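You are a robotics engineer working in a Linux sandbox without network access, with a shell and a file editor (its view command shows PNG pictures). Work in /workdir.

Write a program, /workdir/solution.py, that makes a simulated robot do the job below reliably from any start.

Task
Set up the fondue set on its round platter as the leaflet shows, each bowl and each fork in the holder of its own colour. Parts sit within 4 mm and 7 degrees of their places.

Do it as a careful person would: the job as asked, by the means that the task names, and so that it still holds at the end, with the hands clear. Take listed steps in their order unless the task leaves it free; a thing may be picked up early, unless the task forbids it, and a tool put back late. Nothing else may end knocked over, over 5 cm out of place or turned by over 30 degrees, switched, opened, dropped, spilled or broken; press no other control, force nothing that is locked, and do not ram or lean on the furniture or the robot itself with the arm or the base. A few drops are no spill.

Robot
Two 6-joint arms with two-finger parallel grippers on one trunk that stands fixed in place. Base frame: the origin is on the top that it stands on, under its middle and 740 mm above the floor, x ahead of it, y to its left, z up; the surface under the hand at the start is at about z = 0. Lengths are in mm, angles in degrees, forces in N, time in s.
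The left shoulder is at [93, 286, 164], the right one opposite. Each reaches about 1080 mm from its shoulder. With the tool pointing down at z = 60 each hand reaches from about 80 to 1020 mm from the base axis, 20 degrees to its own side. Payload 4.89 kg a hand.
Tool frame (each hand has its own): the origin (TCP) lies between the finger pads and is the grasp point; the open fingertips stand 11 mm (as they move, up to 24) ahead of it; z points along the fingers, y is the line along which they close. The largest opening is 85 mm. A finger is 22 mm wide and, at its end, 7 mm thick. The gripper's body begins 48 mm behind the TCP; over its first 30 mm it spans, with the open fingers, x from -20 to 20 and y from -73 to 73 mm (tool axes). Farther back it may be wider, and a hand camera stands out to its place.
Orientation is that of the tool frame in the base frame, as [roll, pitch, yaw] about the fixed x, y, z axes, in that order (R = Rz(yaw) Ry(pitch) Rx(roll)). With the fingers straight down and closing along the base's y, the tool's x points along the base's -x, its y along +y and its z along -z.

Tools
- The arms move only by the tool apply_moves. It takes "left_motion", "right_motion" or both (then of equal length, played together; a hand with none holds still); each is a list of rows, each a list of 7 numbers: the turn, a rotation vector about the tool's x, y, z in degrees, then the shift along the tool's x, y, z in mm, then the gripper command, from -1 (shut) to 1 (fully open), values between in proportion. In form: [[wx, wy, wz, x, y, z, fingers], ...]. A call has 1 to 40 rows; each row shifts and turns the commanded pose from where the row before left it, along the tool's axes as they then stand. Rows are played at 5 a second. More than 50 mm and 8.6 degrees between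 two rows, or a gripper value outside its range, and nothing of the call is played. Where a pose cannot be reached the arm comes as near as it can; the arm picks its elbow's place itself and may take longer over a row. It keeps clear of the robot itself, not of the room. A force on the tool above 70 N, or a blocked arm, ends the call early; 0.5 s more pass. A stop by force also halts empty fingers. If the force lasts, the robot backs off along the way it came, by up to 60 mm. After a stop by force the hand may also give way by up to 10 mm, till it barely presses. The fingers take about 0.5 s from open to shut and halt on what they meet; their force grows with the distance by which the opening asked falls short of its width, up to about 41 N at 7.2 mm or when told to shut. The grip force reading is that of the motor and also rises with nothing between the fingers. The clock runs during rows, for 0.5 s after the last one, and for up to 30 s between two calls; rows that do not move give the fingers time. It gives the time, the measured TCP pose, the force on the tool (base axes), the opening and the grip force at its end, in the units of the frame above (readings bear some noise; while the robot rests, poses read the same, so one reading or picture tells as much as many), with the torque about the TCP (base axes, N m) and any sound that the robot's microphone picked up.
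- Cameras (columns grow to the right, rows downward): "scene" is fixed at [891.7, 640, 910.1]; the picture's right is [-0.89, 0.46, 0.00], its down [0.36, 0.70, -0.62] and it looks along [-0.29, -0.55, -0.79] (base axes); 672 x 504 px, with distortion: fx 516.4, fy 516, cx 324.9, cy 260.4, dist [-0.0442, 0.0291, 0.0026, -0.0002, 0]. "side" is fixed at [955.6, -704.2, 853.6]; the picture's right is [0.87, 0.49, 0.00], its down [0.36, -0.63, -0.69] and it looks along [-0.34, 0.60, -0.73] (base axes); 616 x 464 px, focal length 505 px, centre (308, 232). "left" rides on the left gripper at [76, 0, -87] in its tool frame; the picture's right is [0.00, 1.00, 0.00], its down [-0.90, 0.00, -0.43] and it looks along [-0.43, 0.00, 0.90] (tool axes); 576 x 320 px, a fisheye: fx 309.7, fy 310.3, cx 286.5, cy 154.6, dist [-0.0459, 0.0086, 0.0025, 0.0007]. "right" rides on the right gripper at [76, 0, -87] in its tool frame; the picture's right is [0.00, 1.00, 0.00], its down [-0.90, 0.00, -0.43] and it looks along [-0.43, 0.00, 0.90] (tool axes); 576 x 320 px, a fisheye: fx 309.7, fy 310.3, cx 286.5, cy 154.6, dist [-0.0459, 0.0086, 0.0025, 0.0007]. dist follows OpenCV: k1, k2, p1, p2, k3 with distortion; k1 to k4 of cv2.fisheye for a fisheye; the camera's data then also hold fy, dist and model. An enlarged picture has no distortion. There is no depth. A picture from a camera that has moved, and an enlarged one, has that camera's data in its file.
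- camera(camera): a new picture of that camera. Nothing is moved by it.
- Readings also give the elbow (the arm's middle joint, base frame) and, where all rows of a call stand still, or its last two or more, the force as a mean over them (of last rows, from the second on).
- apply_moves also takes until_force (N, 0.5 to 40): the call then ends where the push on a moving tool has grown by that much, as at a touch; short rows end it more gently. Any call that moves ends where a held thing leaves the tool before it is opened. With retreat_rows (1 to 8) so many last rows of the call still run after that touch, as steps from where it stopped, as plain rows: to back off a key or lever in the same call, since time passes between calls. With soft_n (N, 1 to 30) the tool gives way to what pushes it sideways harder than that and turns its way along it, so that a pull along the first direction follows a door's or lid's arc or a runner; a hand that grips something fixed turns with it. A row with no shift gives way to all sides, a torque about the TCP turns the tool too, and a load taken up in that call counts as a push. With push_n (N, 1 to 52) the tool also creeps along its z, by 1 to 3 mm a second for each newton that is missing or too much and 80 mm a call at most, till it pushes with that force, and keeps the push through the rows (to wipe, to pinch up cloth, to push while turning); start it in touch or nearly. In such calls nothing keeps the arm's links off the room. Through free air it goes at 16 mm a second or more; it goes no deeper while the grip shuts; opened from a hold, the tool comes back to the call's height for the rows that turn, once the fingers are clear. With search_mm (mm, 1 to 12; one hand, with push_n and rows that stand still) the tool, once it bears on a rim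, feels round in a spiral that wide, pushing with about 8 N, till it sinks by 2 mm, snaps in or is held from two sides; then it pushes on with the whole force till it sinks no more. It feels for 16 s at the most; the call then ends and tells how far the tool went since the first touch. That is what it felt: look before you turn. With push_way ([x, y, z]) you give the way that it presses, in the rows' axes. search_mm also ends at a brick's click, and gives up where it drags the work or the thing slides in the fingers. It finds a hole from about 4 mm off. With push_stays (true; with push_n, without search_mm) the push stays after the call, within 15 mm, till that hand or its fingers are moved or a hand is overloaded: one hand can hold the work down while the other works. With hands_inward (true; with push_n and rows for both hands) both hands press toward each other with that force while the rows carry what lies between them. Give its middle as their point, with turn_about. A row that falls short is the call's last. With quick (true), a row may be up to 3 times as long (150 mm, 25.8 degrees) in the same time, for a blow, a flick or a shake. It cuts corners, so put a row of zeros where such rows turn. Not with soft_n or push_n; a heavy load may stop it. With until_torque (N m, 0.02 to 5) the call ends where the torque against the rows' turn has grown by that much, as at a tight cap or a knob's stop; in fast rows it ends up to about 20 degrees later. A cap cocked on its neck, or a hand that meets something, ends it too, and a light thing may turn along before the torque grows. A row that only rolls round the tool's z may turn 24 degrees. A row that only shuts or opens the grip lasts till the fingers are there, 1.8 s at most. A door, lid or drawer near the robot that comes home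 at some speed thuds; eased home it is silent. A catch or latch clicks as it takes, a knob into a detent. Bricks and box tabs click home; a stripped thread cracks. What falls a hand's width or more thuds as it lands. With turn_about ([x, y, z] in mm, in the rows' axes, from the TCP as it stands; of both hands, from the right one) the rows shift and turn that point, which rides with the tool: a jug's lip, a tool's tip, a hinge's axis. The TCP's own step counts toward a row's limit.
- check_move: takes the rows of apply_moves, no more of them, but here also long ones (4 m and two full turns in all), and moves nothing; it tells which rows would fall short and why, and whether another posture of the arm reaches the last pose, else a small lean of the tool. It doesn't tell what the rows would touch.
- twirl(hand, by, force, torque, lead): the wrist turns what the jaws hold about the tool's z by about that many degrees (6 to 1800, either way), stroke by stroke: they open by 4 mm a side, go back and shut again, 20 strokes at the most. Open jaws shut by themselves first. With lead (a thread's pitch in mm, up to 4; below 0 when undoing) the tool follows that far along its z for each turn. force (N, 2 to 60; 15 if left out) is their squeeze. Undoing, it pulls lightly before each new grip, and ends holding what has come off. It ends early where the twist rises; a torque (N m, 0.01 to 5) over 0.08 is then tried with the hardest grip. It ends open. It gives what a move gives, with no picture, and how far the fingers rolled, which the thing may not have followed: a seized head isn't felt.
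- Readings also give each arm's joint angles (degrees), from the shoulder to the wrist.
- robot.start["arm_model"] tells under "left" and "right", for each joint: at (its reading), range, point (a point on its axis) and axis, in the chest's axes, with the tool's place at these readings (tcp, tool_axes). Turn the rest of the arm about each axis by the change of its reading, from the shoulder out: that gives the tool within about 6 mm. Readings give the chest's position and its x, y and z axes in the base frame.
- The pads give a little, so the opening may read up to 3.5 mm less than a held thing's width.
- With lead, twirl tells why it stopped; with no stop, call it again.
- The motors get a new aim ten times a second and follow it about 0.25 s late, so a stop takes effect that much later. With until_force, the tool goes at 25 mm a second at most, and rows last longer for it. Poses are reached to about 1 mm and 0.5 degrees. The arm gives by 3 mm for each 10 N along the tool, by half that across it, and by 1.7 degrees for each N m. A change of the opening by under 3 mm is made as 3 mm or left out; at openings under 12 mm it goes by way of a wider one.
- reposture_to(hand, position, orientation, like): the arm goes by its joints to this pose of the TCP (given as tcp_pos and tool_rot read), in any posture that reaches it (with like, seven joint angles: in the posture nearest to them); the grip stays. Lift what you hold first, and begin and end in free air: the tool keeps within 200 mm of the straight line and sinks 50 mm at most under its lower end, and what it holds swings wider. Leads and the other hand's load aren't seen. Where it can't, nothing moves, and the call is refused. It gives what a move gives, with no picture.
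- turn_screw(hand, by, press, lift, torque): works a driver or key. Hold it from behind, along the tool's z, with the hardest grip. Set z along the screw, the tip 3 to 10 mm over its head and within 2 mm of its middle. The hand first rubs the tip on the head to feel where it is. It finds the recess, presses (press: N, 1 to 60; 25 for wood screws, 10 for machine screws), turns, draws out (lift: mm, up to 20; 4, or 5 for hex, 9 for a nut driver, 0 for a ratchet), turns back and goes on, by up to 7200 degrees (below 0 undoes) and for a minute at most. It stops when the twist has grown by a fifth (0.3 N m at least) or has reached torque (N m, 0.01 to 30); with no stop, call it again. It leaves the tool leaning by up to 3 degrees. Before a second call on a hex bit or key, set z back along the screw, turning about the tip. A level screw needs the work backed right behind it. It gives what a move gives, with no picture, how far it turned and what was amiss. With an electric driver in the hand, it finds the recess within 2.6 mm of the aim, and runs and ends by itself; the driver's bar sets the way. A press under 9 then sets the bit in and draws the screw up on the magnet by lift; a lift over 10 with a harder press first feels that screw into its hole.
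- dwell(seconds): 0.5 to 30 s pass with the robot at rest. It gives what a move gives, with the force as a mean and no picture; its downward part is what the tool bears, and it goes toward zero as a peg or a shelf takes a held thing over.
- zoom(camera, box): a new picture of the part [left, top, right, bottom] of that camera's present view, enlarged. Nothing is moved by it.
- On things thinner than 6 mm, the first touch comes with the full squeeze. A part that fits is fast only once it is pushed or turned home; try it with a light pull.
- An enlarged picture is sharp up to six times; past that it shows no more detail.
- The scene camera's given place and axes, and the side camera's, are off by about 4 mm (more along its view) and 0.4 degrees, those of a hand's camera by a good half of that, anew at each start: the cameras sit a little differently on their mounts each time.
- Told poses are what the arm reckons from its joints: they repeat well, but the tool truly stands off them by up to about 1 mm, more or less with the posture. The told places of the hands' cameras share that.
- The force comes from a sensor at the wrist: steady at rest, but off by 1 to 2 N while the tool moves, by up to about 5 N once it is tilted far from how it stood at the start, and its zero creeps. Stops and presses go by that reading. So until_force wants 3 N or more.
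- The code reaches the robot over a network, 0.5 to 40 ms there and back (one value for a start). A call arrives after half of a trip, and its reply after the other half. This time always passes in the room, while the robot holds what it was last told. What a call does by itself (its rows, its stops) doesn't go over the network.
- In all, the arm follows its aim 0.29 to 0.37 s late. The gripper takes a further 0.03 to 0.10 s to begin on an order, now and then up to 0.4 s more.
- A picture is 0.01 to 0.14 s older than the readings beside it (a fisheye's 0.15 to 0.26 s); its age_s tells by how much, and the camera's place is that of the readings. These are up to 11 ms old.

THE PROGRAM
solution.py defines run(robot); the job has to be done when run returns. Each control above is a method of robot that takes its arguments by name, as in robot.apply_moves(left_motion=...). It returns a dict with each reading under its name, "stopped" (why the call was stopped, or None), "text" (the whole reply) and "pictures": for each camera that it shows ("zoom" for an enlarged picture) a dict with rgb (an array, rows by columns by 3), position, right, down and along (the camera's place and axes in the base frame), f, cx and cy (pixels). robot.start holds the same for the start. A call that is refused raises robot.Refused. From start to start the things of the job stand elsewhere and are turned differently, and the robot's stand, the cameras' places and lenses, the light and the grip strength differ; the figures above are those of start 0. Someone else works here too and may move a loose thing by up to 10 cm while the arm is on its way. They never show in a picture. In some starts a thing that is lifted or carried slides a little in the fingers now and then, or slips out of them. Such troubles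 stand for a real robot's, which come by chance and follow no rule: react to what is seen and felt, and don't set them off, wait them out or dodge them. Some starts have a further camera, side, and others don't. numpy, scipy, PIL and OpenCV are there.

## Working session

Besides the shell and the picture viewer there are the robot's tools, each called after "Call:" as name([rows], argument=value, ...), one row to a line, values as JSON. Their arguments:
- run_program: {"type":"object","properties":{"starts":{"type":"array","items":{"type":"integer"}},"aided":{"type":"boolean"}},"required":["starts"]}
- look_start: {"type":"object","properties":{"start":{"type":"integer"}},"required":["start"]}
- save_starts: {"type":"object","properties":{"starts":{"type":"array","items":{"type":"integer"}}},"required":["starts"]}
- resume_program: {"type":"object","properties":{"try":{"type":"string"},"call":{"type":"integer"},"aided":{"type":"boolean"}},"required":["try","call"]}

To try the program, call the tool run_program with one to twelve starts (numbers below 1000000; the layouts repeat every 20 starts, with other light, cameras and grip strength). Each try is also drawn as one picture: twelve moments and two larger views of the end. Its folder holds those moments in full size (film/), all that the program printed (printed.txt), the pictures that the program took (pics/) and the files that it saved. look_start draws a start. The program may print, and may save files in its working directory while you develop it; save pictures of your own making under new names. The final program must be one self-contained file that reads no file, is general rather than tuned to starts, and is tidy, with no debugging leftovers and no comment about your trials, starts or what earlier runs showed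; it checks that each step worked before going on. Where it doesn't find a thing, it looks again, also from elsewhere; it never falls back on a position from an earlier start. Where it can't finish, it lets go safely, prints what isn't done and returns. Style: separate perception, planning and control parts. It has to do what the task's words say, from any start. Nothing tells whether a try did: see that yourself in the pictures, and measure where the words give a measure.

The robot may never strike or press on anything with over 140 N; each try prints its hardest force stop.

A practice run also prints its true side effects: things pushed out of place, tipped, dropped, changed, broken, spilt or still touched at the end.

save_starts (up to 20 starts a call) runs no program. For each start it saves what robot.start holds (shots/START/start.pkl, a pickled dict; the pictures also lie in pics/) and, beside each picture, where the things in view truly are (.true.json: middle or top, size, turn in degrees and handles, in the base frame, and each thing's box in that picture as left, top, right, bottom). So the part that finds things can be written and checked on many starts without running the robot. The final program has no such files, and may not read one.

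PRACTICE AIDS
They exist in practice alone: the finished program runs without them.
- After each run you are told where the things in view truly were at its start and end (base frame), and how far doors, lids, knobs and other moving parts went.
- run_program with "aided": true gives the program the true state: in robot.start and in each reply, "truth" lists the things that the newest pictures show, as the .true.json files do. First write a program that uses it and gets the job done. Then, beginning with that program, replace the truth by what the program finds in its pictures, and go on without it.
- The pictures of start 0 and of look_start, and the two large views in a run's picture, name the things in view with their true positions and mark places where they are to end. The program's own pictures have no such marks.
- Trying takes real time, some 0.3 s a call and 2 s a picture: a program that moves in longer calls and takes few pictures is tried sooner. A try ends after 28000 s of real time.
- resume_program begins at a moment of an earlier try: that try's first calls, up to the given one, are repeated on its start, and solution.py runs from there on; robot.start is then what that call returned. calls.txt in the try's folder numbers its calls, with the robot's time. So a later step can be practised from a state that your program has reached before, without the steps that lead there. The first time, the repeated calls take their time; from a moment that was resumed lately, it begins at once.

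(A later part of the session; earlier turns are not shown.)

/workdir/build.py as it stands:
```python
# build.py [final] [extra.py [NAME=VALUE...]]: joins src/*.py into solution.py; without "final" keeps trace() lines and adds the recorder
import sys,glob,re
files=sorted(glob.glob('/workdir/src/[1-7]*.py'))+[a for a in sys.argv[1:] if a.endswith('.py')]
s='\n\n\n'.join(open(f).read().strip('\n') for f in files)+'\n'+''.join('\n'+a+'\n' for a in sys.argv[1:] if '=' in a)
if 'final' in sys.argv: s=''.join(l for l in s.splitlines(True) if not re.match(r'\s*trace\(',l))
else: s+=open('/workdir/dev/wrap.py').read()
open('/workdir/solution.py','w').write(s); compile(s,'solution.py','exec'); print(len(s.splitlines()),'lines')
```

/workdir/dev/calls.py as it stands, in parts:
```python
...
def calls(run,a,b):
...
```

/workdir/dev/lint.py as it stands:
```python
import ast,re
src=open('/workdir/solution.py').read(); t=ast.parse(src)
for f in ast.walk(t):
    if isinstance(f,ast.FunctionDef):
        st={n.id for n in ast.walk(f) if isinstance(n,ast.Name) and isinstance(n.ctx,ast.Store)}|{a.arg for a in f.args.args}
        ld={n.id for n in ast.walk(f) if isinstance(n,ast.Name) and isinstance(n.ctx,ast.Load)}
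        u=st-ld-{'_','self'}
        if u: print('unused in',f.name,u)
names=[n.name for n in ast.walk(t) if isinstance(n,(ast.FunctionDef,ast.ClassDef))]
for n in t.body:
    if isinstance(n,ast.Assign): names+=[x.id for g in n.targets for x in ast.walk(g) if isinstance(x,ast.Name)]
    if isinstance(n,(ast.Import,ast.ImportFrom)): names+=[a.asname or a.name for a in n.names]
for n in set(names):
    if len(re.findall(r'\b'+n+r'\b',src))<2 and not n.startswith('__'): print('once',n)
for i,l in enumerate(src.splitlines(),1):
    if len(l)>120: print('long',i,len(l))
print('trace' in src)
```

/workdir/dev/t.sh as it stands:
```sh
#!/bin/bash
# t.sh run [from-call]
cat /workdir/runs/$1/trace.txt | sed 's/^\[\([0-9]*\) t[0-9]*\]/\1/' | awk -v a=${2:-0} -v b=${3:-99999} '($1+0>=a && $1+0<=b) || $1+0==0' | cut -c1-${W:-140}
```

```bash
cd /workdir && W=190 dev/t.sh 053_start413 335 365; W=190 dev/t.sh 053_start413 500 527;  W=190 dev/t.sh 053_start415 332 360; W=190 dev/t.sh 053_start414 325 410
```

```text
335   platter (529.9 4.0 -0.1 h-0.1 t0.0) [41.6 42.1]
335   holder [ 0.6 -0.4] 0.28
335   free (0.3 -0.0 -0.1 h0.0 t0.4) 0.56
335   verify (0.4 -0.0 -0.0 h-0.0 t0.0) 0.56 0.98
335 grip yellow fork (561.1 441.6 203.9 h-0.0 t0.0) 0.0
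339 inspect yellow fork (544.4 441.8 9.5 h-0.0 t4.9) [46.1 62.3] 0.96
339 grip yellow fork (561.2 441.6 205.4 h-0.0 t4.9) -5.0
341 at grip False [-1.  -0.  -0.6]
342   confirm (-0.6 -0.3 0.0 h0.0 t0.1) 0.49 0.96
344 lifted 12.2
344 seat (569.5 -116.6 219.0 h-42.4 t0.1) 0.0
348   platter (529.8 4.4 0.2 h0.0 t0.0) [47.6 42.2]
351     gap True [ 0.6  0.1 -2.7]
355     walls [-0.7  2.6  0.2] [-0.9 -1.5  0.6] [-0.3  0.3 -2.5] [-0.3  0.2  0. ] 12.2
362   platter (529.6 4.3 0.3 h0.1 t0.0) [46.2 51.4]
362   verify (-3.1 1.5 0.2 h-0.2 t7.0) 0.57 0.9
362 MISHAP yellow fork it does not sit in its place
500   platter (529.8 4.2 0.6 h-0.1 t0.0) [39.1 41.4]
500   verify (-1.7 -0.6 0.1 h0.0 t4.1) 0.55 0.98
500 grip blue fork (600.3 441.5 207.2 h-0.0 t0.0) 0.0
504 inspect blue fork (581.9 441.7 9.8 h-0.0 t5.0) [48.3 65.1] 0.99
504 grip blue fork (599.1 441.7 205.6 h-0.0 t5.0) -5.0
506 at grip False [-0.2  0.   1.1]
507   confirm (-0.1 -0.2 -0.2 h0.0 t0.1) 0.49 0.98
509 lifted 12.2
509 seat (569.1 123.9 218.0 h-33.1 t0.2) 0.0
512   platter (529.8 4.3 0.4 h0.0 t0.0) [34.5 37.2]
515     gap True [ 0.5  0.3 -2.2]
519     walls [-0.7  2.4  0. ] [-0.4 -1.3  0.2] [ 0.1  0.3 -2.1] [-0.2  0.3  0. ] 12.2
526   platter (530.0 4.3 -0.1 h-0.0 t0.0) [36.2 37.2]
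526   verify (-3.4 -1.5 0.2 h0.2 t6.6) 0.53 0.98
526 MISHAP blue fork it does not sit in its place
332   platter (579.0 6.5 0.4 h1.5 t0.0) [41.6 40.7]
332   holder [ 1.6 -0.4] 0.31
332   free (0.1 0.1 -0.5 h0.0 t0.6) 0.56
332   verify (0.1 0.1 -0.2 h0.0 t0.0) 0.54 0.98
332 grip yellow fork (561.3 442.2 204.2 h-0.0 t0.0) 0.0
336 inspect yellow fork (544.4 442.7 9.7 h-0.0 t5.0) [47.9 50.4] 0.97
336 grip yellow fork (561.6 442.6 205.6 h-0.0 t5.0) -5.0
338 at grip False [ 0.1  0.3 -0.9]
339   confirm (0.1 -0.0 0.1 h-0.0 t0.0) 0.44 0.98
341 lifted 12.5
341 seat (621.0 -112.3 219.9 h-40.2 t0.2) 0.0
345   platter (578.7 7.0 0.4 h1.6 t0.0) [44.9 42.5]
348     gap True [ 0.5 -0.3 -2.4]
352     walls [-0.5  2.3 -0.5] [ 0.1 -1.3 -0.9] [ 0.5  0.5 -2.1] [-0.1  0.3  0. ] 12.5
359   platter (578.6 6.8 0.8 h1.6 t0.0) [45.2 48.6]
359   verify (-2.8 1.1 0.2 h-0.2 t6.7) 0.52 0.82
359 MISHAP yellow fork it does not sit in its place
325   platter (572.6 8.0 0.1 h-2.2 t0.0) [35.7 38. ]
325   holder [-0.1  0.2] 0.35
325   free (0.3 -0.4 -0.0 h-0.3 t0.1) 0.57
325   verify (0.2 -0.4 0.0 h-0.3 t0.0) 0.57 0.96
327 grip guard (465.2 393.6 48.4 h0.0 t0.0) 0.0
331 inspect guard (466.4 354.4 12.0 h0.0 t0.0) [39.9 41.7] 0.99
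331 grip guard (466.4 393.1 48.0 h0.0 t0.0) -5.0
333 at grip False [0.3 0.  0.2]
334   confirm (-0.4 -0.1 0.9 h0.0 t0.4) 0.46 0.97
336 lifted 4.4
336 seat (593.0 40.9 208.9 h-32.2 t0.0) 0.0
339   held [-0.5  0.3  0.2] [ 0.2 -0.3 -0.3] 0.45 [-0.7  0.  -1.2] [-0.5 -0.5 -0.1] 0.46
339   platter (573.2 7.5 0.3 h-2.2 t0.0) [39.  36.9]
339   holder [-0.1  0.5] 0.24
341     gap True [ 0.4  0.6 -0.5]
346   platter (573.2 7.7 0.4 h-2.2 t0.0) [40.2 39.4]
346   holder [-0.3  0.4] 0.18
346   free (0.1 0.7 -0.5 h0.0 t0.1) 0.55
346   verify (0.1 0.8 -0.4 h0.0 t0.0) 0.55 0.98
346 grip yellow fork (561.0 441.8 203.7 h0.0 t0.0) 0.0
350 inspect yellow fork (543.2 441.9 11.1 h0.0 t5.2) [44.4 59.8] 0.99
350 grip yellow fork (560.9 442.1 206.9 h0.0 t5.2) -5.0
352 at grip False [-0.6 -0.3 -0.4]
353   confirm (-0.1 0.1 0.1 h0.0 t0.1) 0.45 0.96
355 lifted 12.4
355 seat (607.9 -114.0 219.4 h-44.3 t0.1) 0.0
359   platter (572.8 7.5 0.5 h-2.2 t0.0) [44.1 40.7]
362     gap True [-0.3  0.4 -1.2]
366     walls [-0.1  2.6 -0.4] [-0.2 -1.2  0.1] [ 0.4  0.4 -1.9] [-0.3 -0.5 -0. ] 12.4
373   platter (572.7 7.5 0.3 h-2.2 t0.0) [44.4 47.9]
373   verify (-1.0 -0.5 -0.0 h0.0 t2.8) 0.53 0.67
373 grip red fork (638.0 442.2 207.2 h-0.0 t0.0) 0.0
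377 inspect red fork (619.6 441.5 11.1 h0.0 t5.0) [46.1 44.1] 0.99
377 grip red fork (636.8 441.8 207.0 h0.0 t5.0) -5.0
379 at grip False [-0.3 -0.5 -0.5]
380   confirm (-0.2 0.2 0.2 h0.0 t0.1) 0.37 0.98
382 lifted 12.4
382 seat (468.1 -62.8 219.3 h-56.5 t0.0) 0.0
386   platter (572.8 7.2 -0.3 h-2.2 t0.0) [34.2 32.8]
389     gap True [ 0.2 -0.1 -0.5]
393     walls [-0.4  2.5 -0. ] [ 0.2 -1.  -0.1] [-0.3  0.4 -2.2] [-0.6  0.  -0.1] 12.4
400   platter (572.7 7.3 -0.1 h-2.2 t0.0) [34.5 38.2]
400   verify (-1.0 -0.6 0.0 h-0.0 t2.8) 0.47 0.98
400 grip green fork (716.3 442.7 202.1 h-0.0 t0.0) 0.0
404 inspect green fork (695.4 441.6 11.1 h0.0 t5.1) [41.9 47.7] 0.99
404 grip green fork (712.9 442.0 206.9 h0.0 t5.1) -5.0
406 at grip False [-0.3 -0.5  0.4]
407   confirm (0.4 -0.0 0.3 h-0.0 t0.0) 0.4 0.98
409 lifted 12.4
409 seat (698.8 2.2 218.1 h-32.5 t0.3) 0.0
```

```bash
cd /workdir && python3 build.py final && python3 dev/lint.py && grep -c -E "trace|open\(|pickle" solution.py; md5sum solution.py; cp solution.py dev/final_v9.py
```

```text
2062 lines
False
0
bb25e938c8d46269fd2ee15847e7305b  solution.py
```

Call:
run_program(starts=[501,503,505,507,509,511])

```text
start 501: the program ran to its end; ended at 1929 s after 921 calls; force stops 0; side effects: none; picture: runs/054_start501/film.png
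truly, at the start (base frame, mm): fondue platter middle [530.0, 5.0, 41.0], turned 90.0 degrees; burner cup middle [423.0, -208.0, 29.0], turned 90.0 degrees; fuel gel tin middle [510.0, -205.0, 23.0], turned 90.0 degrees; burner crown middle [675.0, -410.0, 20.0], turned 90.0 degrees; trivet leg middle [680.0, 292.0, 59.0], turned 90.0 degrees; trivet leg middle [680.0, 338.0, 59.0], turned 90.0 degrees; trivet leg middle [680.0, 384.0, 59.0], turned 90.0 degrees; trivet ring middle [633.0, -255.0, 17.0], turned 90.0 degrees; fondue pan middle [475.0, -365.0, 48.0], turned 135.0 degrees; splash guard middle [465.0, 355.0, 25.0], turned 90.0 degrees; sauce bowl middle [507.0, 214.0, 30.0], turned 90.0 degrees; fondue fork middle [629.0, 442.0, 119.0], turned 90.0 degrees; sauce bowl middle [596.0, 383.0, 30.0], turned -7.0 degrees; fondue fork middle [553.0, 442.0, 119.0], turned 90.0 degrees; sauce bowl middle [680.0, 214.0, 30.0], turned 90.0 degrees; fondue fork middle [705.0, 442.0, 119.0], turned 90.0 degrees
truly, at the end (base frame, mm): fondue platter middle [530.0, 5.0, 41.0], turned 90.0 degrees; burner cup middle [530.0, 4.0, 39.0], turned 104.0 degrees; fuel gel tin middle [529.0, 3.0, 37.0], turned 113.0 degrees; burner crown middle [530.0, 4.0, 58.0], turned 135.0 degrees; trivet leg middle [462.0, 5.0, 69.0], turned 105.0 degrees; trivet leg middle [564.0, -54.0, 69.0], turned -18.0 degrees; trivet leg middle [564.0, 64.0, 69.0], turned -75.0 degrees; trivet ring middle [528.0, 5.0, 109.0], turned 90.0 degrees; fondue pan middle [531.0, 5.0, 144.0], turned -91.0 degrees; splash guard middle [530.0, 5.0, 186.0], turned 60.0 degrees; sauce bowl middle [412.0, 5.0, 40.0], turned -60.0 degrees; fondue fork middle [421.0, -73.0, 129.0], turned 37.0 degrees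; sauce bowl middle [493.0, -107.0, 40.0], turned 4.0 degrees; fondue fork middle [573.0, -120.0, 130.0], turned -30.0 degrees; sauce bowl middle [626.0, -64.0, 40.0], turned 70.0 degrees; fondue fork middle [659.0, 11.0, 130.0], turned 60.0 degrees
yellow fork: it does not sit in its place
purple fork: the left hand fell short by 195 mm (stopped in row 18 (left hand): the held thing left the tool; the commanded pose is now the measured one)
purple fork: it is wedged in
purple fork: it is no longer between the fingers
purple fork: the left hand fell short by 0 mm (stopped in row 4 (left hand): the held thing left the tool; the commanded pose is now the measured one)
Not done: purple fork

start 503: the program ran to its end; ended at 1175 s after 568 calls; force stops 0; side effects: none; picture: runs/054_start503/film.png
truly, at the start (base frame, mm): fondue platter middle [529.0, 0.0, 41.0], turned 91.0 degrees; burner cup middle [429.0, -210.0, 29.0], turned 91.0 degrees; fuel gel tin middle [516.0, -206.0, 23.0], turned 91.0 degrees; burner crown middle [732.0, -412.0, 17.0], turned -89.0 degrees; trivet leg middle [680.0, 292.0, 59.0], turned 90.0 degrees; trivet leg middle [680.0, 338.0, 59.0], turned 90.0 degrees; trivet leg middle [680.0, 384.0, 59.0], turned 90.0 degrees; trivet ring middle [640.0, -253.0, 17.0], turned 91.0 degrees; fondue pan middle [484.0, -366.0, 48.0], turned 136.0 degrees; splash guard middle [465.0, 355.0, 25.0], turned 90.0 degrees; sauce bowl middle [507.0, 214.0, 30.0], turned 90.0 degrees; fondue fork middle [629.0, 442.0, 119.0], turned 90.0 degrees; sauce bowl middle [621.0, 370.0, 30.0], turned -165.0 degrees; fondue fork middle [553.0, 442.0, 119.0], turned 90.0 degrees; sauce bowl middle [680.0, 214.0, 30.0], turned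 90.0 degrees; fondue fork middle [705.0, 442.0, 119.0], turned 90.0 degrees
truly, at the end (base frame, mm): fondue platter middle [529.0, 0.0, 41.0], turned 91.0 degrees; burner cup middle [527.0, 0.0, 39.0], turned 76.0 degrees; fuel gel tin middle [527.0, -1.0, 37.0], turned 89.0 degrees; burner crown middle [528.0, 1.0, 58.0], turned -28.0 degrees; trivet leg middle [460.0, -1.0, 69.0], turned 106.0 degrees; trivet leg middle [563.0, -58.0, 69.0], turned -14.0 degrees; trivet leg middle [562.0, 59.0, 69.0], turned -89.0 degrees; trivet ring middle [527.0, 0.0, 109.0], turned 91.0 degrees; fondue pan middle [529.0, 1.0, 144.0], turned -90.0 degrees; splash guard middle [528.0, 0.0, 186.0], turned 59.0 degrees; sauce bowl middle [410.0, -1.0, 40.0], turned -60.0 degrees; fondue fork middle [434.0, -79.0, 130.0], turned -41.0 degrees; sauce bowl middle [492.0, -112.0, 40.0], turned -138.0 degrees; fondue fork middle [564.0, -124.0, 130.0], turned 48.0 degrees; sauce bowl middle [625.0, -68.0, 40.0], turned 70.0 degrees; fondue fork middle [658.0, 7.0, 130.0], turned 61.0 degrees
red fork: it does not sit in its place
The fondue set is complete.

start 505: the program ran to its end; ended at 1116 s after 557 calls; force stops 0; side effects: none; picture: runs/054_start505/film.png
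truly, at the start (base frame, mm): fondue platter middle [539.0, 5.0, 41.0], turned 89.0 degrees; burner cup middle [423.0, -208.0, 29.0], turned 90.0 degrees; fuel gel tin middle [510.0, -205.0, 23.0], turned 90.0 degrees; burner crown middle [724.0, -419.0, 17.0], turned -45.0 degrees; trivet leg middle [680.0, 292.0, 59.0], turned 90.0 degrees; trivet leg middle [680.0, 338.0, 59.0], turned 90.0 degrees; trivet leg middle [680.0, 384.0, 59.0], turned 90.0 degrees; trivet ring middle [633.0, -255.0, 17.0], turned 90.0 degrees; fondue pan middle [475.0, -365.0, 48.0], turned 135.0 degrees; splash guard middle [465.0, 355.0, 25.0], turned 90.0 degrees; sauce bowl middle [507.0, 214.0, 30.0], turned 90.0 degrees; fondue fork middle [629.0, 442.0, 119.0], turned 90.0 degrees; sauce bowl middle [629.0, 302.0, 30.0], turned 87.0 degrees; fondue fork middle [553.0, 442.0, 119.0], turned 90.0 degrees; sauce bowl middle [680.0, 214.0, 30.0], turned 90.0 degrees; fondue fork middle [705.0, 442.0, 119.0], turned 90.0 degrees
truly, at the end (base frame, mm): fondue platter middle [539.0, 5.0, 41.0], turned 89.0 degrees; burner cup middle [540.0, 5.0, 39.0], turned 121.0 degrees; fuel gel tin middle [539.0, 4.0, 37.0], turned 33.0 degrees; burner crown middle [540.0, 4.0, 58.0], turned 24.0 degrees; trivet leg middle [471.0, 6.0, 69.0], turned 104.0 degrees; trivet leg middle [572.0, -54.0, 69.0], turned -16.0 degrees; trivet leg middle [574.0, 64.0, 69.0], turned -76.0 degrees; trivet ring middle [537.0, 5.0, 109.0], turned 89.0 degrees; fondue pan middle [539.0, 5.0, 144.0], turned -91.0 degrees; splash guard middle [539.0, 4.0, 186.0], turned 59.0 degrees; sauce bowl middle [421.0, 7.0, 40.0], turned -61.0 degrees; fondue fork middle [429.0, -72.0, 129.0], turned 36.0 degrees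; sauce bowl middle [501.0, -106.0, 40.0], turned 9.0 degrees; fondue fork middle [569.0, -121.0, 129.0], turned 47.0 degrees; sauce bowl middle [634.0, -65.0, 40.0], turned 69.0 degrees; fondue fork middle [669.0, 9.0, 130.0], turned 59.0 degrees
yellow bowl: the fingers met something on the way down
The fondue set is complete.

start 507: the program ran to its end; ended at 1302 s after 639 calls; force stops 0; side effects: none; picture: runs/054_start507/film.png
truly, at the start (base frame, mm): fondue platter middle [545.0, 14.0, 41.0], turned 90.0 degrees; burner cup middle [426.0, -214.0, 29.0], turned 91.0 degrees; fuel gel tin middle [512.0, -194.0, 23.0], turned 74.0 degrees; burner crown middle [729.0, -435.0, 18.0], turned -14.0 degrees; trivet leg middle [680.0, 292.0, 59.0], turned 90.0 degrees; trivet leg middle [680.0, 338.0, 59.0], turned 90.0 degrees; trivet leg middle [680.0, 384.0, 59.0], turned 90.0 degrees; trivet ring middle [637.0, -257.0, 17.0], turned 91.0 degrees; fondue pan middle [482.0, -370.0, 48.0], turned 136.0 degrees; splash guard middle [465.0, 355.0, 25.0], turned 90.0 degrees; sauce bowl middle [507.0, 214.0, 30.0], turned 90.0 degrees; fondue fork middle [629.0, 442.0, 119.0], turned 90.0 degrees; sauce bowl middle [588.0, 354.0, 30.0], turned 111.0 degrees; fondue fork middle [553.0, 442.0, 119.0], turned 90.0 degrees; sauce bowl middle [680.0, 214.0, 30.0], turned 90.0 degrees; fondue fork middle [705.0, 442.0, 119.0], turned 90.0 degrees
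truly, at the end (base frame, mm): fondue platter middle [545.0, 14.0, 41.0], turned 90.0 degrees; burner cup middle [543.0, 15.0, 39.0], turned 121.0 degrees; fuel gel tin middle [543.0, 15.0, 37.0], turned 91.0 degrees; burner crown middle [543.0, 15.0, 58.0], turned 60.0 degrees; trivet leg middle [477.0, 14.0, 69.0], turned 106.0 degrees; trivet leg middle [579.0, -44.0, 69.0], turned -16.0 degrees; trivet leg middle [579.0, 73.0, 69.0], turned -75.0 degrees; trivet ring middle [543.0, 15.0, 109.0], turned 90.0 degrees; fondue pan middle [545.0, 14.0, 144.0], turned -89.0 degrees; splash guard middle [545.0, 14.0, 186.0], turned 59.0 degrees; sauce bowl middle [427.0, 14.0, 40.0], turned -44.0 degrees; fondue fork middle [438.0, -64.0, 130.0], turned 29.0 degrees; sauce bowl middle [508.0, -97.0, 40.0], turned 30.0 degrees; fondue fork middle [590.0, -109.0, 130.0], turned 72.0 degrees; sauce bowl middle [640.0, -55.0, 40.0], turned 70.0 degrees; fondue fork middle [674.0, 21.0, 130.0], turned 60.0 degrees
pan: the right hand fell short by 228 mm (stopped in row 18 (right hand): the held thing left the tool; the commanded pose is now the measured one)
yellow fork: the left hand fell short by 312 mm (stopped in row 18 (left hand): the held thing left the tool; the commanded pose is now the measured one)
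yellow fork: the left hand fell short by 84 mm (stopped in row 13 (left hand): the held thing left the tool; the commanded pose is now the measured one)
The fondue set is complete.

start 509: the program ran to its end; ended at 1144 s after 553 calls; force stops 0; side effects: none; picture: runs/054_start509/film.png
truly, at the start (base frame, mm): fondue platter middle [544.0, 8.0, 41.0], turned 90.0 degrees; burner cup middle [423.0, -208.0, 29.0], turned 90.0 degrees; fuel gel tin middle [515.0, -189.0, 23.0], turned -179.0 degrees; burner crown middle [656.0, -466.0, 15.0], turned 39.0 degrees; trivet leg middle [680.0, 292.0, 59.0], turned 90.0 degrees; trivet leg middle [680.0, 338.0, 59.0], turned 90.0 degrees; trivet leg middle [680.0, 384.0, 59.0], turned 90.0 degrees; trivet ring middle [633.0, -255.0, 17.0], turned 90.0 degrees; fondue pan middle [475.0, -365.0, 48.0], turned 135.0 degrees; splash guard middle [465.0, 355.0, 25.0], turned 90.0 degrees; sauce bowl middle [507.0, 214.0, 30.0], turned 90.0 degrees; fondue fork middle [629.0, 442.0, 119.0], turned 90.0 degrees; sauce bowl middle [614.0, 387.0, 30.0], turned 16.0 degrees; fondue fork middle [553.0, 442.0, 119.0], turned 90.0 degrees; sauce bowl middle [680.0, 214.0, 30.0], turned 90.0 degrees; fondue fork middle [705.0, 442.0, 119.0], turned 90.0 degrees
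truly, at the end (base frame, mm): fondue platter middle [544.0, 8.0, 41.0], turned 90.0 degrees; burner cup middle [543.0, 8.0, 39.0], turned 60.0 degrees; fuel gel tin middle [542.0, 7.0, 37.0], turned -180.0 degrees; burner crown middle [543.0, 7.0, 58.0], turned 161.0 degrees; trivet leg middle [578.0, 67.0, 69.0], turned 30.0 degrees; trivet leg middle [578.0, -51.0, 69.0], turned -16.0 degrees; trivet leg middle [476.0, 8.0, 69.0], turned -45.0 degrees; trivet ring middle [542.0, 7.0, 109.0], turned 89.0 degrees; fondue pan middle [543.0, 8.0, 144.0], turned -91.0 degrees; splash guard middle [544.0, 8.0, 186.0], turned 58.0 degrees; sauce bowl middle [426.0, 8.0, 40.0], turned -60.0 degrees; fondue fork middle [434.0, -62.0, 129.0], turned -44.0 degrees; sauce bowl middle [507.0, -105.0, 40.0], turned 28.0 degrees; fondue fork middle [578.0, -116.0, 130.0], turned 48.0 degrees; sauce bowl middle [639.0, -62.0, 40.0], turned 69.0 degrees; fondue fork middle [672.0, 13.0, 130.0], turned 60.0 degrees
red fork: it does not sit in its place
The fondue set is complete.

start 511: the program ran to its end; ended at 1872 s after 891 calls; force stops 4, the hardest at 70 N; side effects: none; picture: runs/054_start511/film.png
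truly, at the start (base frame, mm): fondue platter middle [530.0, 5.0, 41.0], turned 90.0 degrees; burner cup middle [423.0, -208.0, 29.0], turned 90.0 degrees; fuel gel tin middle [510.0, -205.0, 23.0], turned 90.0 degrees; burner crown middle [727.0, -457.0, 15.0], turned -89.0 degrees; trivet leg middle [680.0, 292.0, 59.0], turned 90.0 degrees; trivet leg middle [680.0, 338.0, 59.0], turned 90.0 degrees; trivet leg middle [680.0, 384.0, 59.0], turned 90.0 degrees; trivet ring middle [633.0, -255.0, 17.0], turned 90.0 degrees; fondue pan middle [535.0, -448.0, 48.0], turned 82.0 degrees; splash guard middle [465.0, 355.0, 25.0], turned 90.0 degrees; sauce bowl middle [507.0, 214.0, 30.0], turned 90.0 degrees; fondue fork middle [629.0, 442.0, 119.0], turned 90.0 degrees; sauce bowl middle [612.0, 354.0, 30.0], turned 58.0 degrees; fondue fork middle [553.0, 442.0, 119.0], turned 90.0 degrees; sauce bowl middle [680.0, 214.0, 30.0], turned 90.0 degrees; fondue fork middle [705.0, 442.0, 119.0], turned 90.0 degrees
truly, at the end (base frame, mm): fondue platter middle [530.0, 5.0, 41.0], turned 90.0 degrees; burner cup middle [530.0, 4.0, 39.0], turned 136.0 degrees; fuel gel tin middle [529.0, 3.0, 37.0], turned 108.0 degrees; burner crown middle [530.0, 4.0, 58.0], turned 18.0 degrees; trivet leg middle [462.0, 5.0, 69.0], turned 105.0 degrees; trivet leg middle [564.0, -54.0, 69.0], turned -15.0 degrees; trivet leg middle [564.0, 64.0, 69.0], turned -75.0 degrees; trivet ring middle [528.0, 5.0, 109.0], turned 89.0 degrees; fondue pan middle [529.0, 4.0, 144.0], turned 92.0 degrees; splash guard middle [529.0, 5.0, 186.0], turned 59.0 degrees; sauce bowl middle [412.0, 4.0, 40.0], turned -60.0 degrees; fondue fork middle [421.0, -73.0, 129.0], turned 36.0 degrees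; sauce bowl middle [493.0, -107.0, 40.0], turned -19.0 degrees; fondue fork middle [483.0, 293.0, 18.0], turned 70.0 degrees; sauce bowl middle [626.0, -65.0, 40.0], turned 70.0 degrees; fondue fork middle [660.0, 10.0, 130.0], turned 60.0 degrees
cup: it is not where it was seen
yellow fork: the left hand fell short by 440 mm (stopped in row 10 (left hand): the held thing left the tool; the commanded pose is now the measured one)
yellow fork: the left hand fell short by 220 mm (stopped in row 5 (left hand): the held thing left the tool; the commanded pose is now the measured one)
yellow fork: the left hand fell short by 21 mm (stopped in row 1 (left hand): the force on the tool passed its limit at 70 N (the readings are from after the stop); the commanded pose is now the measured one)
Not done: yellow fork
```

```bash
cd /workdir; ls runs/054_start511 runs/054_start511/film; ls runs/054_start511/pics | wc -l; head -c 1500 runs/054_start511/calls.txt; echo; grep -n -i -E "stop|left the" runs/054_start511/calls.txt | cut -c1-220 | tail -30
```

```text
runs/054_start511:
calls.txt
film
film.png
pics
printed.txt
solution.py

runs/054_start511/film:
00_0s.png
01_46s.png
02_88s.png
03_207s.png
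04_292s.png
05_415s.png
06_646s.png
07_929s.png
08_1206s.png
09_1438s.png
10_1680s.png
11_1872s.png
618
1 1.1 s apply_moves
2 4.0 s apply_moves
3 5.1 s apply_moves
4 6.8 s apply_moves
5 6.8 s zoom
6 8.9 s apply_moves
7 8.9 s zoom
8 11.8 s apply_moves
9 11.8 s zoom
10 13.9 s apply_moves
11 13.9 s zoom
12 16.0 s apply_moves
13 16.0 s zoom
14 18.9 s apply_moves
15 18.9 s zoom
16 19.8 s apply_moves
17 22.0 s apply_moves
18 22.9 s apply_moves
19 24.8 s apply_moves
20 24.8 s zoom
21 26.9 s apply_moves
22 26.9 s zoom
23 29.8 s apply_moves
24 29.8 s zoom
25 31.9 s apply_moves
26 31.9 s zoom
27 34.0 s apply_moves
28 34.0 s zoom
29 36.9 s apply_moves
30 36.9 s zoom
31 45.9 s apply_moves
32 48.2 s apply_moves
33 52.6 s apply_moves
34 52.6 s zoom
35 56.5 s apply_moves
36 56.5 s zoom
37 60.0 s apply_moves
38 60.0 s zoom
39 62.5 s apply_moves
40 62.5 s zoom
41 66.0 s apply_moves
42 66.0 s zoom
43 69.3 s apply_moves
44 73.6 s apply_moves
45 78.1 s apply_moves
46 78.1 s zoom
47 82.0 s apply_moves
48 82.0 s zoom
49 85.5 s apply_moves
50 85.5 s zoom
51 88.0 s apply_moves
52 88.0 s zoom
53 91.5 s apply_moves
54 91.5 s zoom
55 126.4 s apply_moves
56 126.4 s zoom
57 129.1 s apply_moves
58 129.1 s zoom
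59 131.2 s apply_moves
60 132.6 s apply_moves
61 134.7 s apply_moves
62 136.6 s apply_moves
63 139.3 s apply_moves
64 140.1 s apply_moves
65 141.6 s apply_moves
66 141.6 s zoom
67 143.7 s apply_moves
68 143.7 s zoom
69 146.6 s apply_moves
70 146.6 s zoom
71 148.7 s apply_moves
72 148.7 s zoom
73 150.8 s apply_moves
74 150.8 s zoom
75 153.7 s apply_moves
76 153.7 s zoom
77 154.6 s apply_moves
78 156.4 
```

View /workdir/runs/054_start511/film.png

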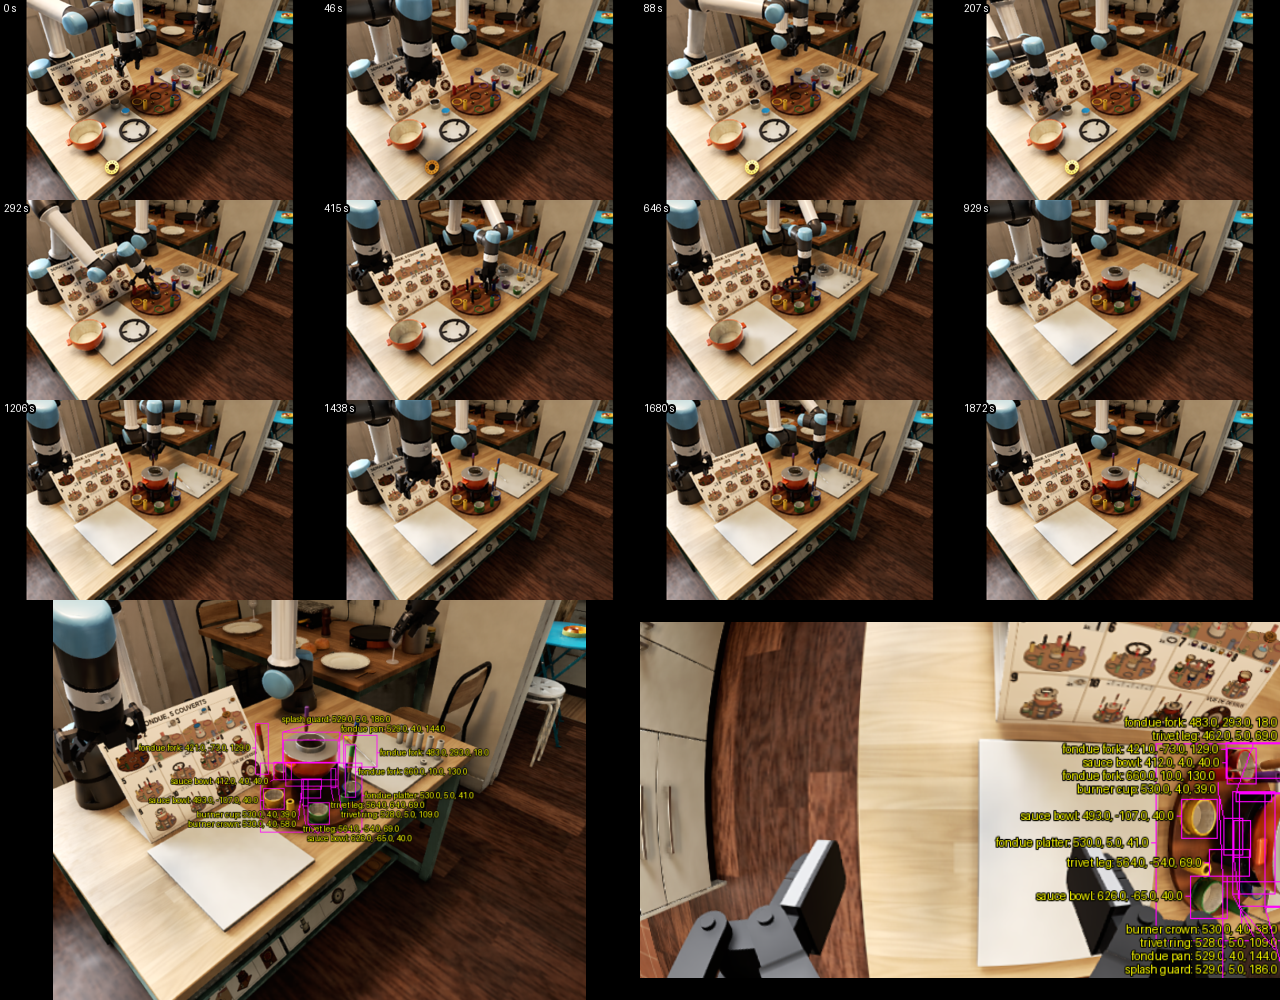

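View /workdir/runs/054_start501/film.png

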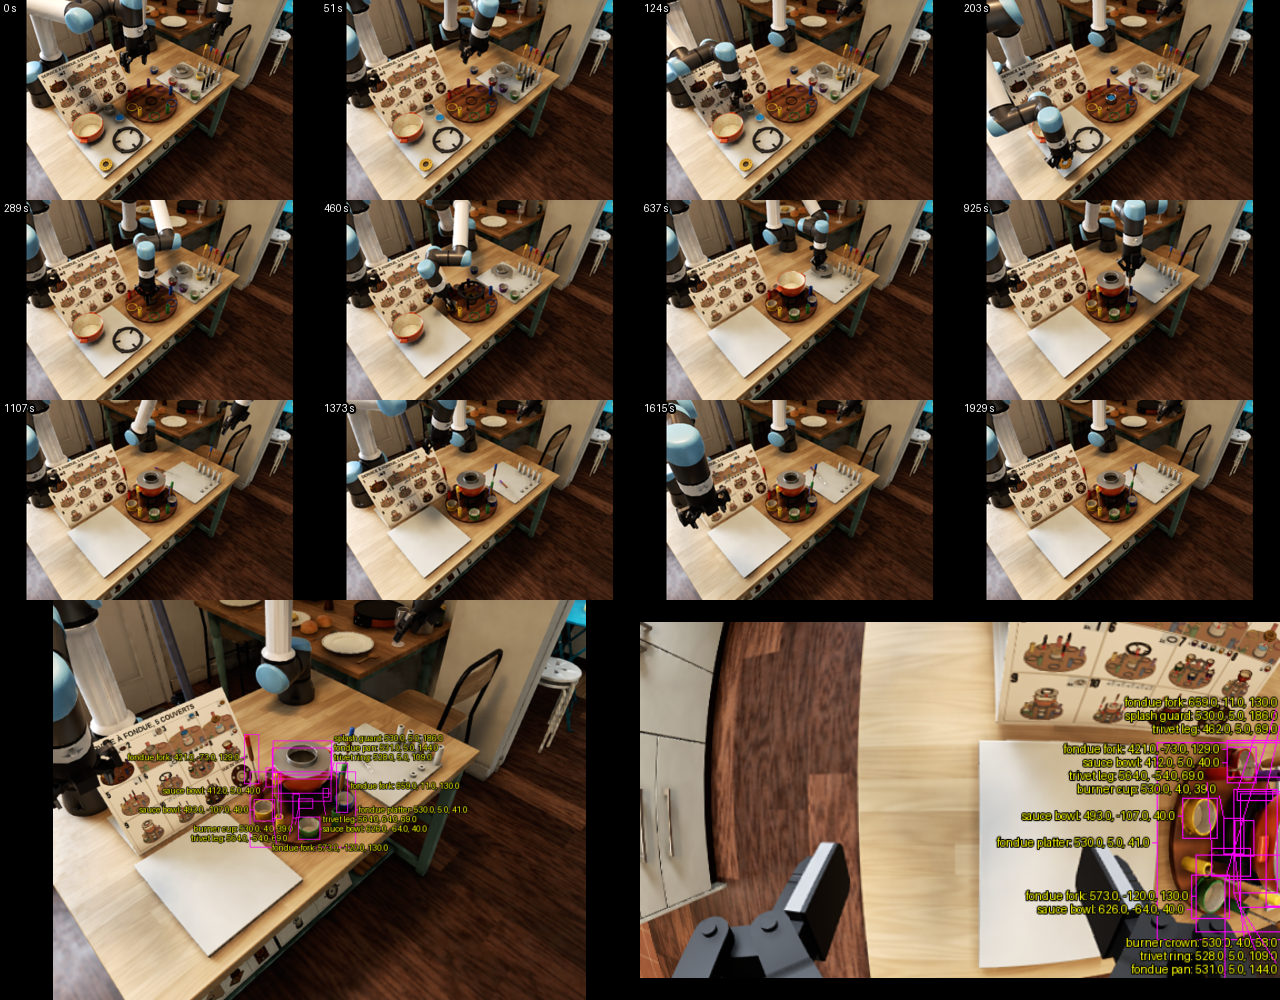

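```bash
cd /workdir && cat dev/res.py; cat dev/pics.py | head -30; ls runs/054_start511/pics | sed -n '330,345p'; cat runs/054_start511/pics/$(ls runs/054_start511/pics | grep json | tail -1)
```

```text
# resumes in the middle of a job: RUN = recording whose calibration is used, DONE = number of fitted parts, PL = platter (x, y, heading)
def prepare(robot):
    import pickle
    if 'CASES' in globals(): globals().update(min(CASES, key=lambda c: abs(c['T'] - robot.start['time'])))
    s = pickle.load(open('/workdir/shots/0/start.pkl', 'rb'))
    s['pictures'] = {h: robot.camera(camera=h)['pictures'][h] for h in ('left', 'right')}
    s.update({k: v for k, v in robot.start.items() if k != 'pictures'}); robot.start = s
    job = Job(robot); cal = RUN and pickle.load(open(f'/workdir/dev/cal_{RUN}.pkl', 'rb')); sc = job.scene
    for a in job.arms: a.mount, a.white = cal[a.side] if cal else (a.mount, a.white); a.asked = a.opening
    sc.platter = shift(*PL[:2]) @ turn(z=PL[2])
    sc.parts = parts_list(['red', 'yellow', 'green', 'blue', 'purple'], ['green', 'blue', 'purple', 'red', 'yellow'])
    sc.parts[-5:] = sorted(sc.parts[-5:], key=lambda part: sc.seat_of(part)[1, 3])
    for p in sc.parts[:DONE]: p.pose, p.fitted = p.seat, True
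    return job
def run(robot):
    job = prepare(robot)
    for p in job.scene.parts: p.upset = p.name in globals().get('UPSET', ())
    install = job.install
    def stop(part):
        if job.scene.parts.index(part) >= globals().get('UPTO', 99): raise SystemExit
        install(part)
    job.install = stop
    with suppress(SystemExit): job.run()
# pics.py RUN a b [cols] [size]: lists / draws the zoom pictures of a final (unrecorded) run, by picture number
import sys,json; exec(open('/workdir/dev/rp.py').read())
run=sys.argv[1]; fs=sorted(glob.glob(f'/workdir/runs/{run}/pics/*_zoom.png'),key=lambda f:int(f.split('/')[-1].split('_')[0]))
num=lambda f:int(f.split('/')[-1].split('_')[0])
if sys.argv[2]=='list':
    print(' '.join('%d:%s'%(num(f),','.join('%d'%x for x in json.load(open(f[:-3]+'json'))['position'])) for f in fs if int(sys.argv[3])<=num(f)<=int(sys.argv[4])))
else:
    ks=[int(k) for k in sys.argv[2].split(',')]; ims=[]
    for f in fs:
        if num(f) in ks: im=cv2.imread(f)[...,::-1].copy(); cv2.putText(im,str(num(f)),(3,22),0,.8,(255,255,0),2); ims.append(im)
    sheet(ims,int(sys.argv[3]),int(sys.argv[4]))
490_zoom.png
492_zoom.json
492_zoom.png
494_zoom.json
494_zoom.png
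496_zoom.json
496_zoom.png
498_zoom.json
498_zoom.png
500_zoom.json
500_zoom.png
505_zoom.json
505_zoom.png
507_zoom.json
507_zoom.png
511_zoom.json
{"position": [601.6, -462.0, 469.3], "right": [0.0023, 1.0, 0.0026], "down": [0.9722, -0.0028, 0.2342], "along": [0.2342, 0.002, -0.9722], "f": 435.5, "cx": 284.3, "cy": 275.4, "age_s": 0.184}
```

```bash
cd /workdir && python3 - <<'E'
import re
for r in ('054_start511','054_start501','054_start507'):
    L=[l.split() for l in open(f'runs/{r}/calls.txt')]
    s=''; 
    for l in L:
        n=int(l[0])
        if n<380: continue
        if n%20==0: s+=f'\n{n} t{l[1]} '
        s+='z' if l[3]=='zoom' else '.'
    print(r,s)
E
```

```text
054_start511 
380 t760.1 .......z.z.z.z.z.z..
400 t787.3 ..z.z.z.z.z.z...z.z.
420 t849.0 ..z.........z.z.z.z.
440 t877.0 z.z....z.z.z.z.z.z..
460 t937.1 .z.z...z.........z.z
480 t975.1 .z.z.z.z....z.z.z.z.
500 t996.5 z.z...z.z..z....zz..
520 t1075.1 ..........zz.z.z..z.
540 t1113.7 ..zz............zz.z
560 t1161.2 .z..z...zz..........
580 t1207.9 ..zz.z.z..z...zz....
600 t1253.2 ........zz.z.z...z..
620 t1288.4 .......z.z.z.z.z.z..
640 t1319.5 ..z.z.z.z.z.z...z.z.
660 t1378.8 z.z...z.........z.z.
680 t1412.5 z.z.z.z....z.z.z.z.z
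700 t1437.6 .z...z.z.z.z...z....
720 t1503.2 .....z.z.z.z.z.z....
740 t1529.4 z.z.z.z.z.z...z.z...
760 t1589.6 z.........z.z.z.z.z.
780 t1620.3 z....z.z.z.z.z.z...z
800 t1679.9 .z.z.z...z.........z
820 t1714.5 .z.z.z.z.z....z.z.z.
840 t1737.4 z.z.z...z.z...z.....
860 t1803.2 ....z.z.z.z.z.z....z
880 t1829.1 .z.z.z.z.z..
054_start501 
380 t748.4 .z.z.z.z.z.z.z..z...
400 t799.7 zz............zz...z
420 t843.8 .z..z....zz.........
440 t891.3 ...zz.z.z..z...zz...
460 t940.8 .........zz.z.z..z..
480 t980.2 ......z.z.z.z.z.z...
500 t1006.8 .z.z.z.z.z.z...z.z.z
520 t1069.0 .z.z.z.z.z.....z.z.z
540 t1102.3 .z.z.z....z.z.z.z.z.
560 t1125.5 z...z.z.z.z...z.....
580 t1197.1 ....z.z.z.z.z.z....z
600 t1223.5 .z.z.z.z.z...z.z..z.
620 t1284.2 ..zz............zz.z
640 t1331.6 .z...z.....z.z.z.z.z
660 t1361.3 .z....z.z.z.z.z.z...
680 t1418.3 z.z.z.z...z.........
700 t1456.1 z.z.z.z.z.z....z.z.z
720 t1481.4 .z.z.z...z.z.z.z...z
740 t1544.3 .......z.z.z.z.z.z..
760 t1570.9 ..z.z.z.z.z.z...z.z.
780 t1629.2 z.z...z.........z.z.
800 t1662.5 z.z.z.z....z.z.z.z.z
820 t1688.0 .z...z.z.z.z...z....
840 t1754.1 .....z.z.z.z.z.z....
860 t1780.4 z.z.z.z.z.z...z.z.z.
880 t1840.8 z...z.........z.z.z.
900 t1873.7 z.z.z....z.z.z.z.z.z
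920 t1926.9 ..
054_start507 
380 t749.1 .z........z.z.z.z.z.
400 t778.2 z....z.z.z.z.z.z...z
420 t837.8 .z...z.........z.z.z
440 t869.4 .z.z.z....z.z.z.z.z.
460 t892.1 z...z.z...z.....z.z.
480 t966.6 .z.....zz...........
500 t1014.6 .zz...z.z..z....zz..
520 t1062.1 ..........zz.z.z..z.
540 t1099.8 ..zz............zz.z
560 t1147.0 .z..z...zz..........
580 t1192.8 ..zz.z.z..z...zz....
600 t1237.5 ........zz..z.z.z.z.
620 t1264.8 z.z....z.z.z.z.z.z..
```

```bash
cd /workdir && python3 dev/pics.py 054_start511 list 370 470; echo; python3 dev/pics.py 054_start511 list 495 512; echo; python3 dev/pics.py 054_start511 list 608 891 | tr ' ' '\n' | grep -v -E ",4(69|70|71)$" | tr '\n' ' '; grep -n "def sheet" -A8 dev/rp.py
```

```text
371:431,-410,294 373:431,-436,253 376:432,-436,163 381:427,2,280 382:427,2,280 388:423,0,354 389:423,0,354 393:352,277,246 395:383,335,206 398:383,337,134 403:450,31,320 404:450,31,320 410:450,32,372 411:450,32,372 413:471,363,393 415:485,441,356 418:494,441,298 428:506,364,470 430:386,364,470 432:386,105,471 434:506,104,469 436:616,105,470 438:616,365,470 443:505,-366,470 445:384,-366,470 447:386,-106,470 449:506,-107,470 451:616,-106,470 453:615,-366,470 458:226,336,222 460:260,238,183 464:285,251,134

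496:521,-152,471 498:630,-151,471 500:629,-411,470 505:230,335,224 507:262,239,184 511:288,253,134

609:601,440,355 612:607,441,299 616:366,125,384 617:366,125,384 631:376,132,375 632:376,132,375 634:511,362,401 636:525,440,360 639:531,441,299 643:505,164,385 644:505,164,385 657:513,177,375 658:513,177,375 661:447,360,237 663:458,270,198 667:455,269,124 707:358,422,233 709:369,334,194 711:332,432,236 713:345,342,197 717:346,344,125 757:359,419,233 759:370,332,194 761:355,421,235 763:369,333,195 767:365,335,120 807:356,419,244 809:370,331,204 813:369,336,124 853:360,425,233 856:372,336,192 858:356,421,235 860:371,332,196 864:365,335,120 47:def sheet(ims,cols=4,sz=400,out='/workdir/v/a.png'):
48-    L=[]
49-    for im in ims:
50-        k=sz/max(im.shape[:2]); im=cv2.resize(im,None,fx=k,fy=k,interpolation=cv2.INTER_AREA); c=np.zeros((sz,sz,3),np.uint8); c[:im.shape[0],:im.shape[1]]=im[:sz,:sz]; L.append(c)
51-    while len(L)%cols: L.append(np.zeros_like(L[0]))
52-    cv2.imwrite(out,np.vstack([np.hstack(L[i:i+cols]) for i in range(0,len(L),cols)])[...,::-1])
53-def replay(run,until=None):
54-    """replays the job on a recording; returns job, views (all looks in order, with .n), calls"""
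55-    C=load(run); rb=Fake(C); job=Job(rb); V={}
```

```bash
cd /workdir && python3 dev/pics.py 054_start511 458,460,464,505,507,511,661,663,667,709,713,717,759,763,767,809,813,856,860,864 5 300
```

```text
(no output)
```

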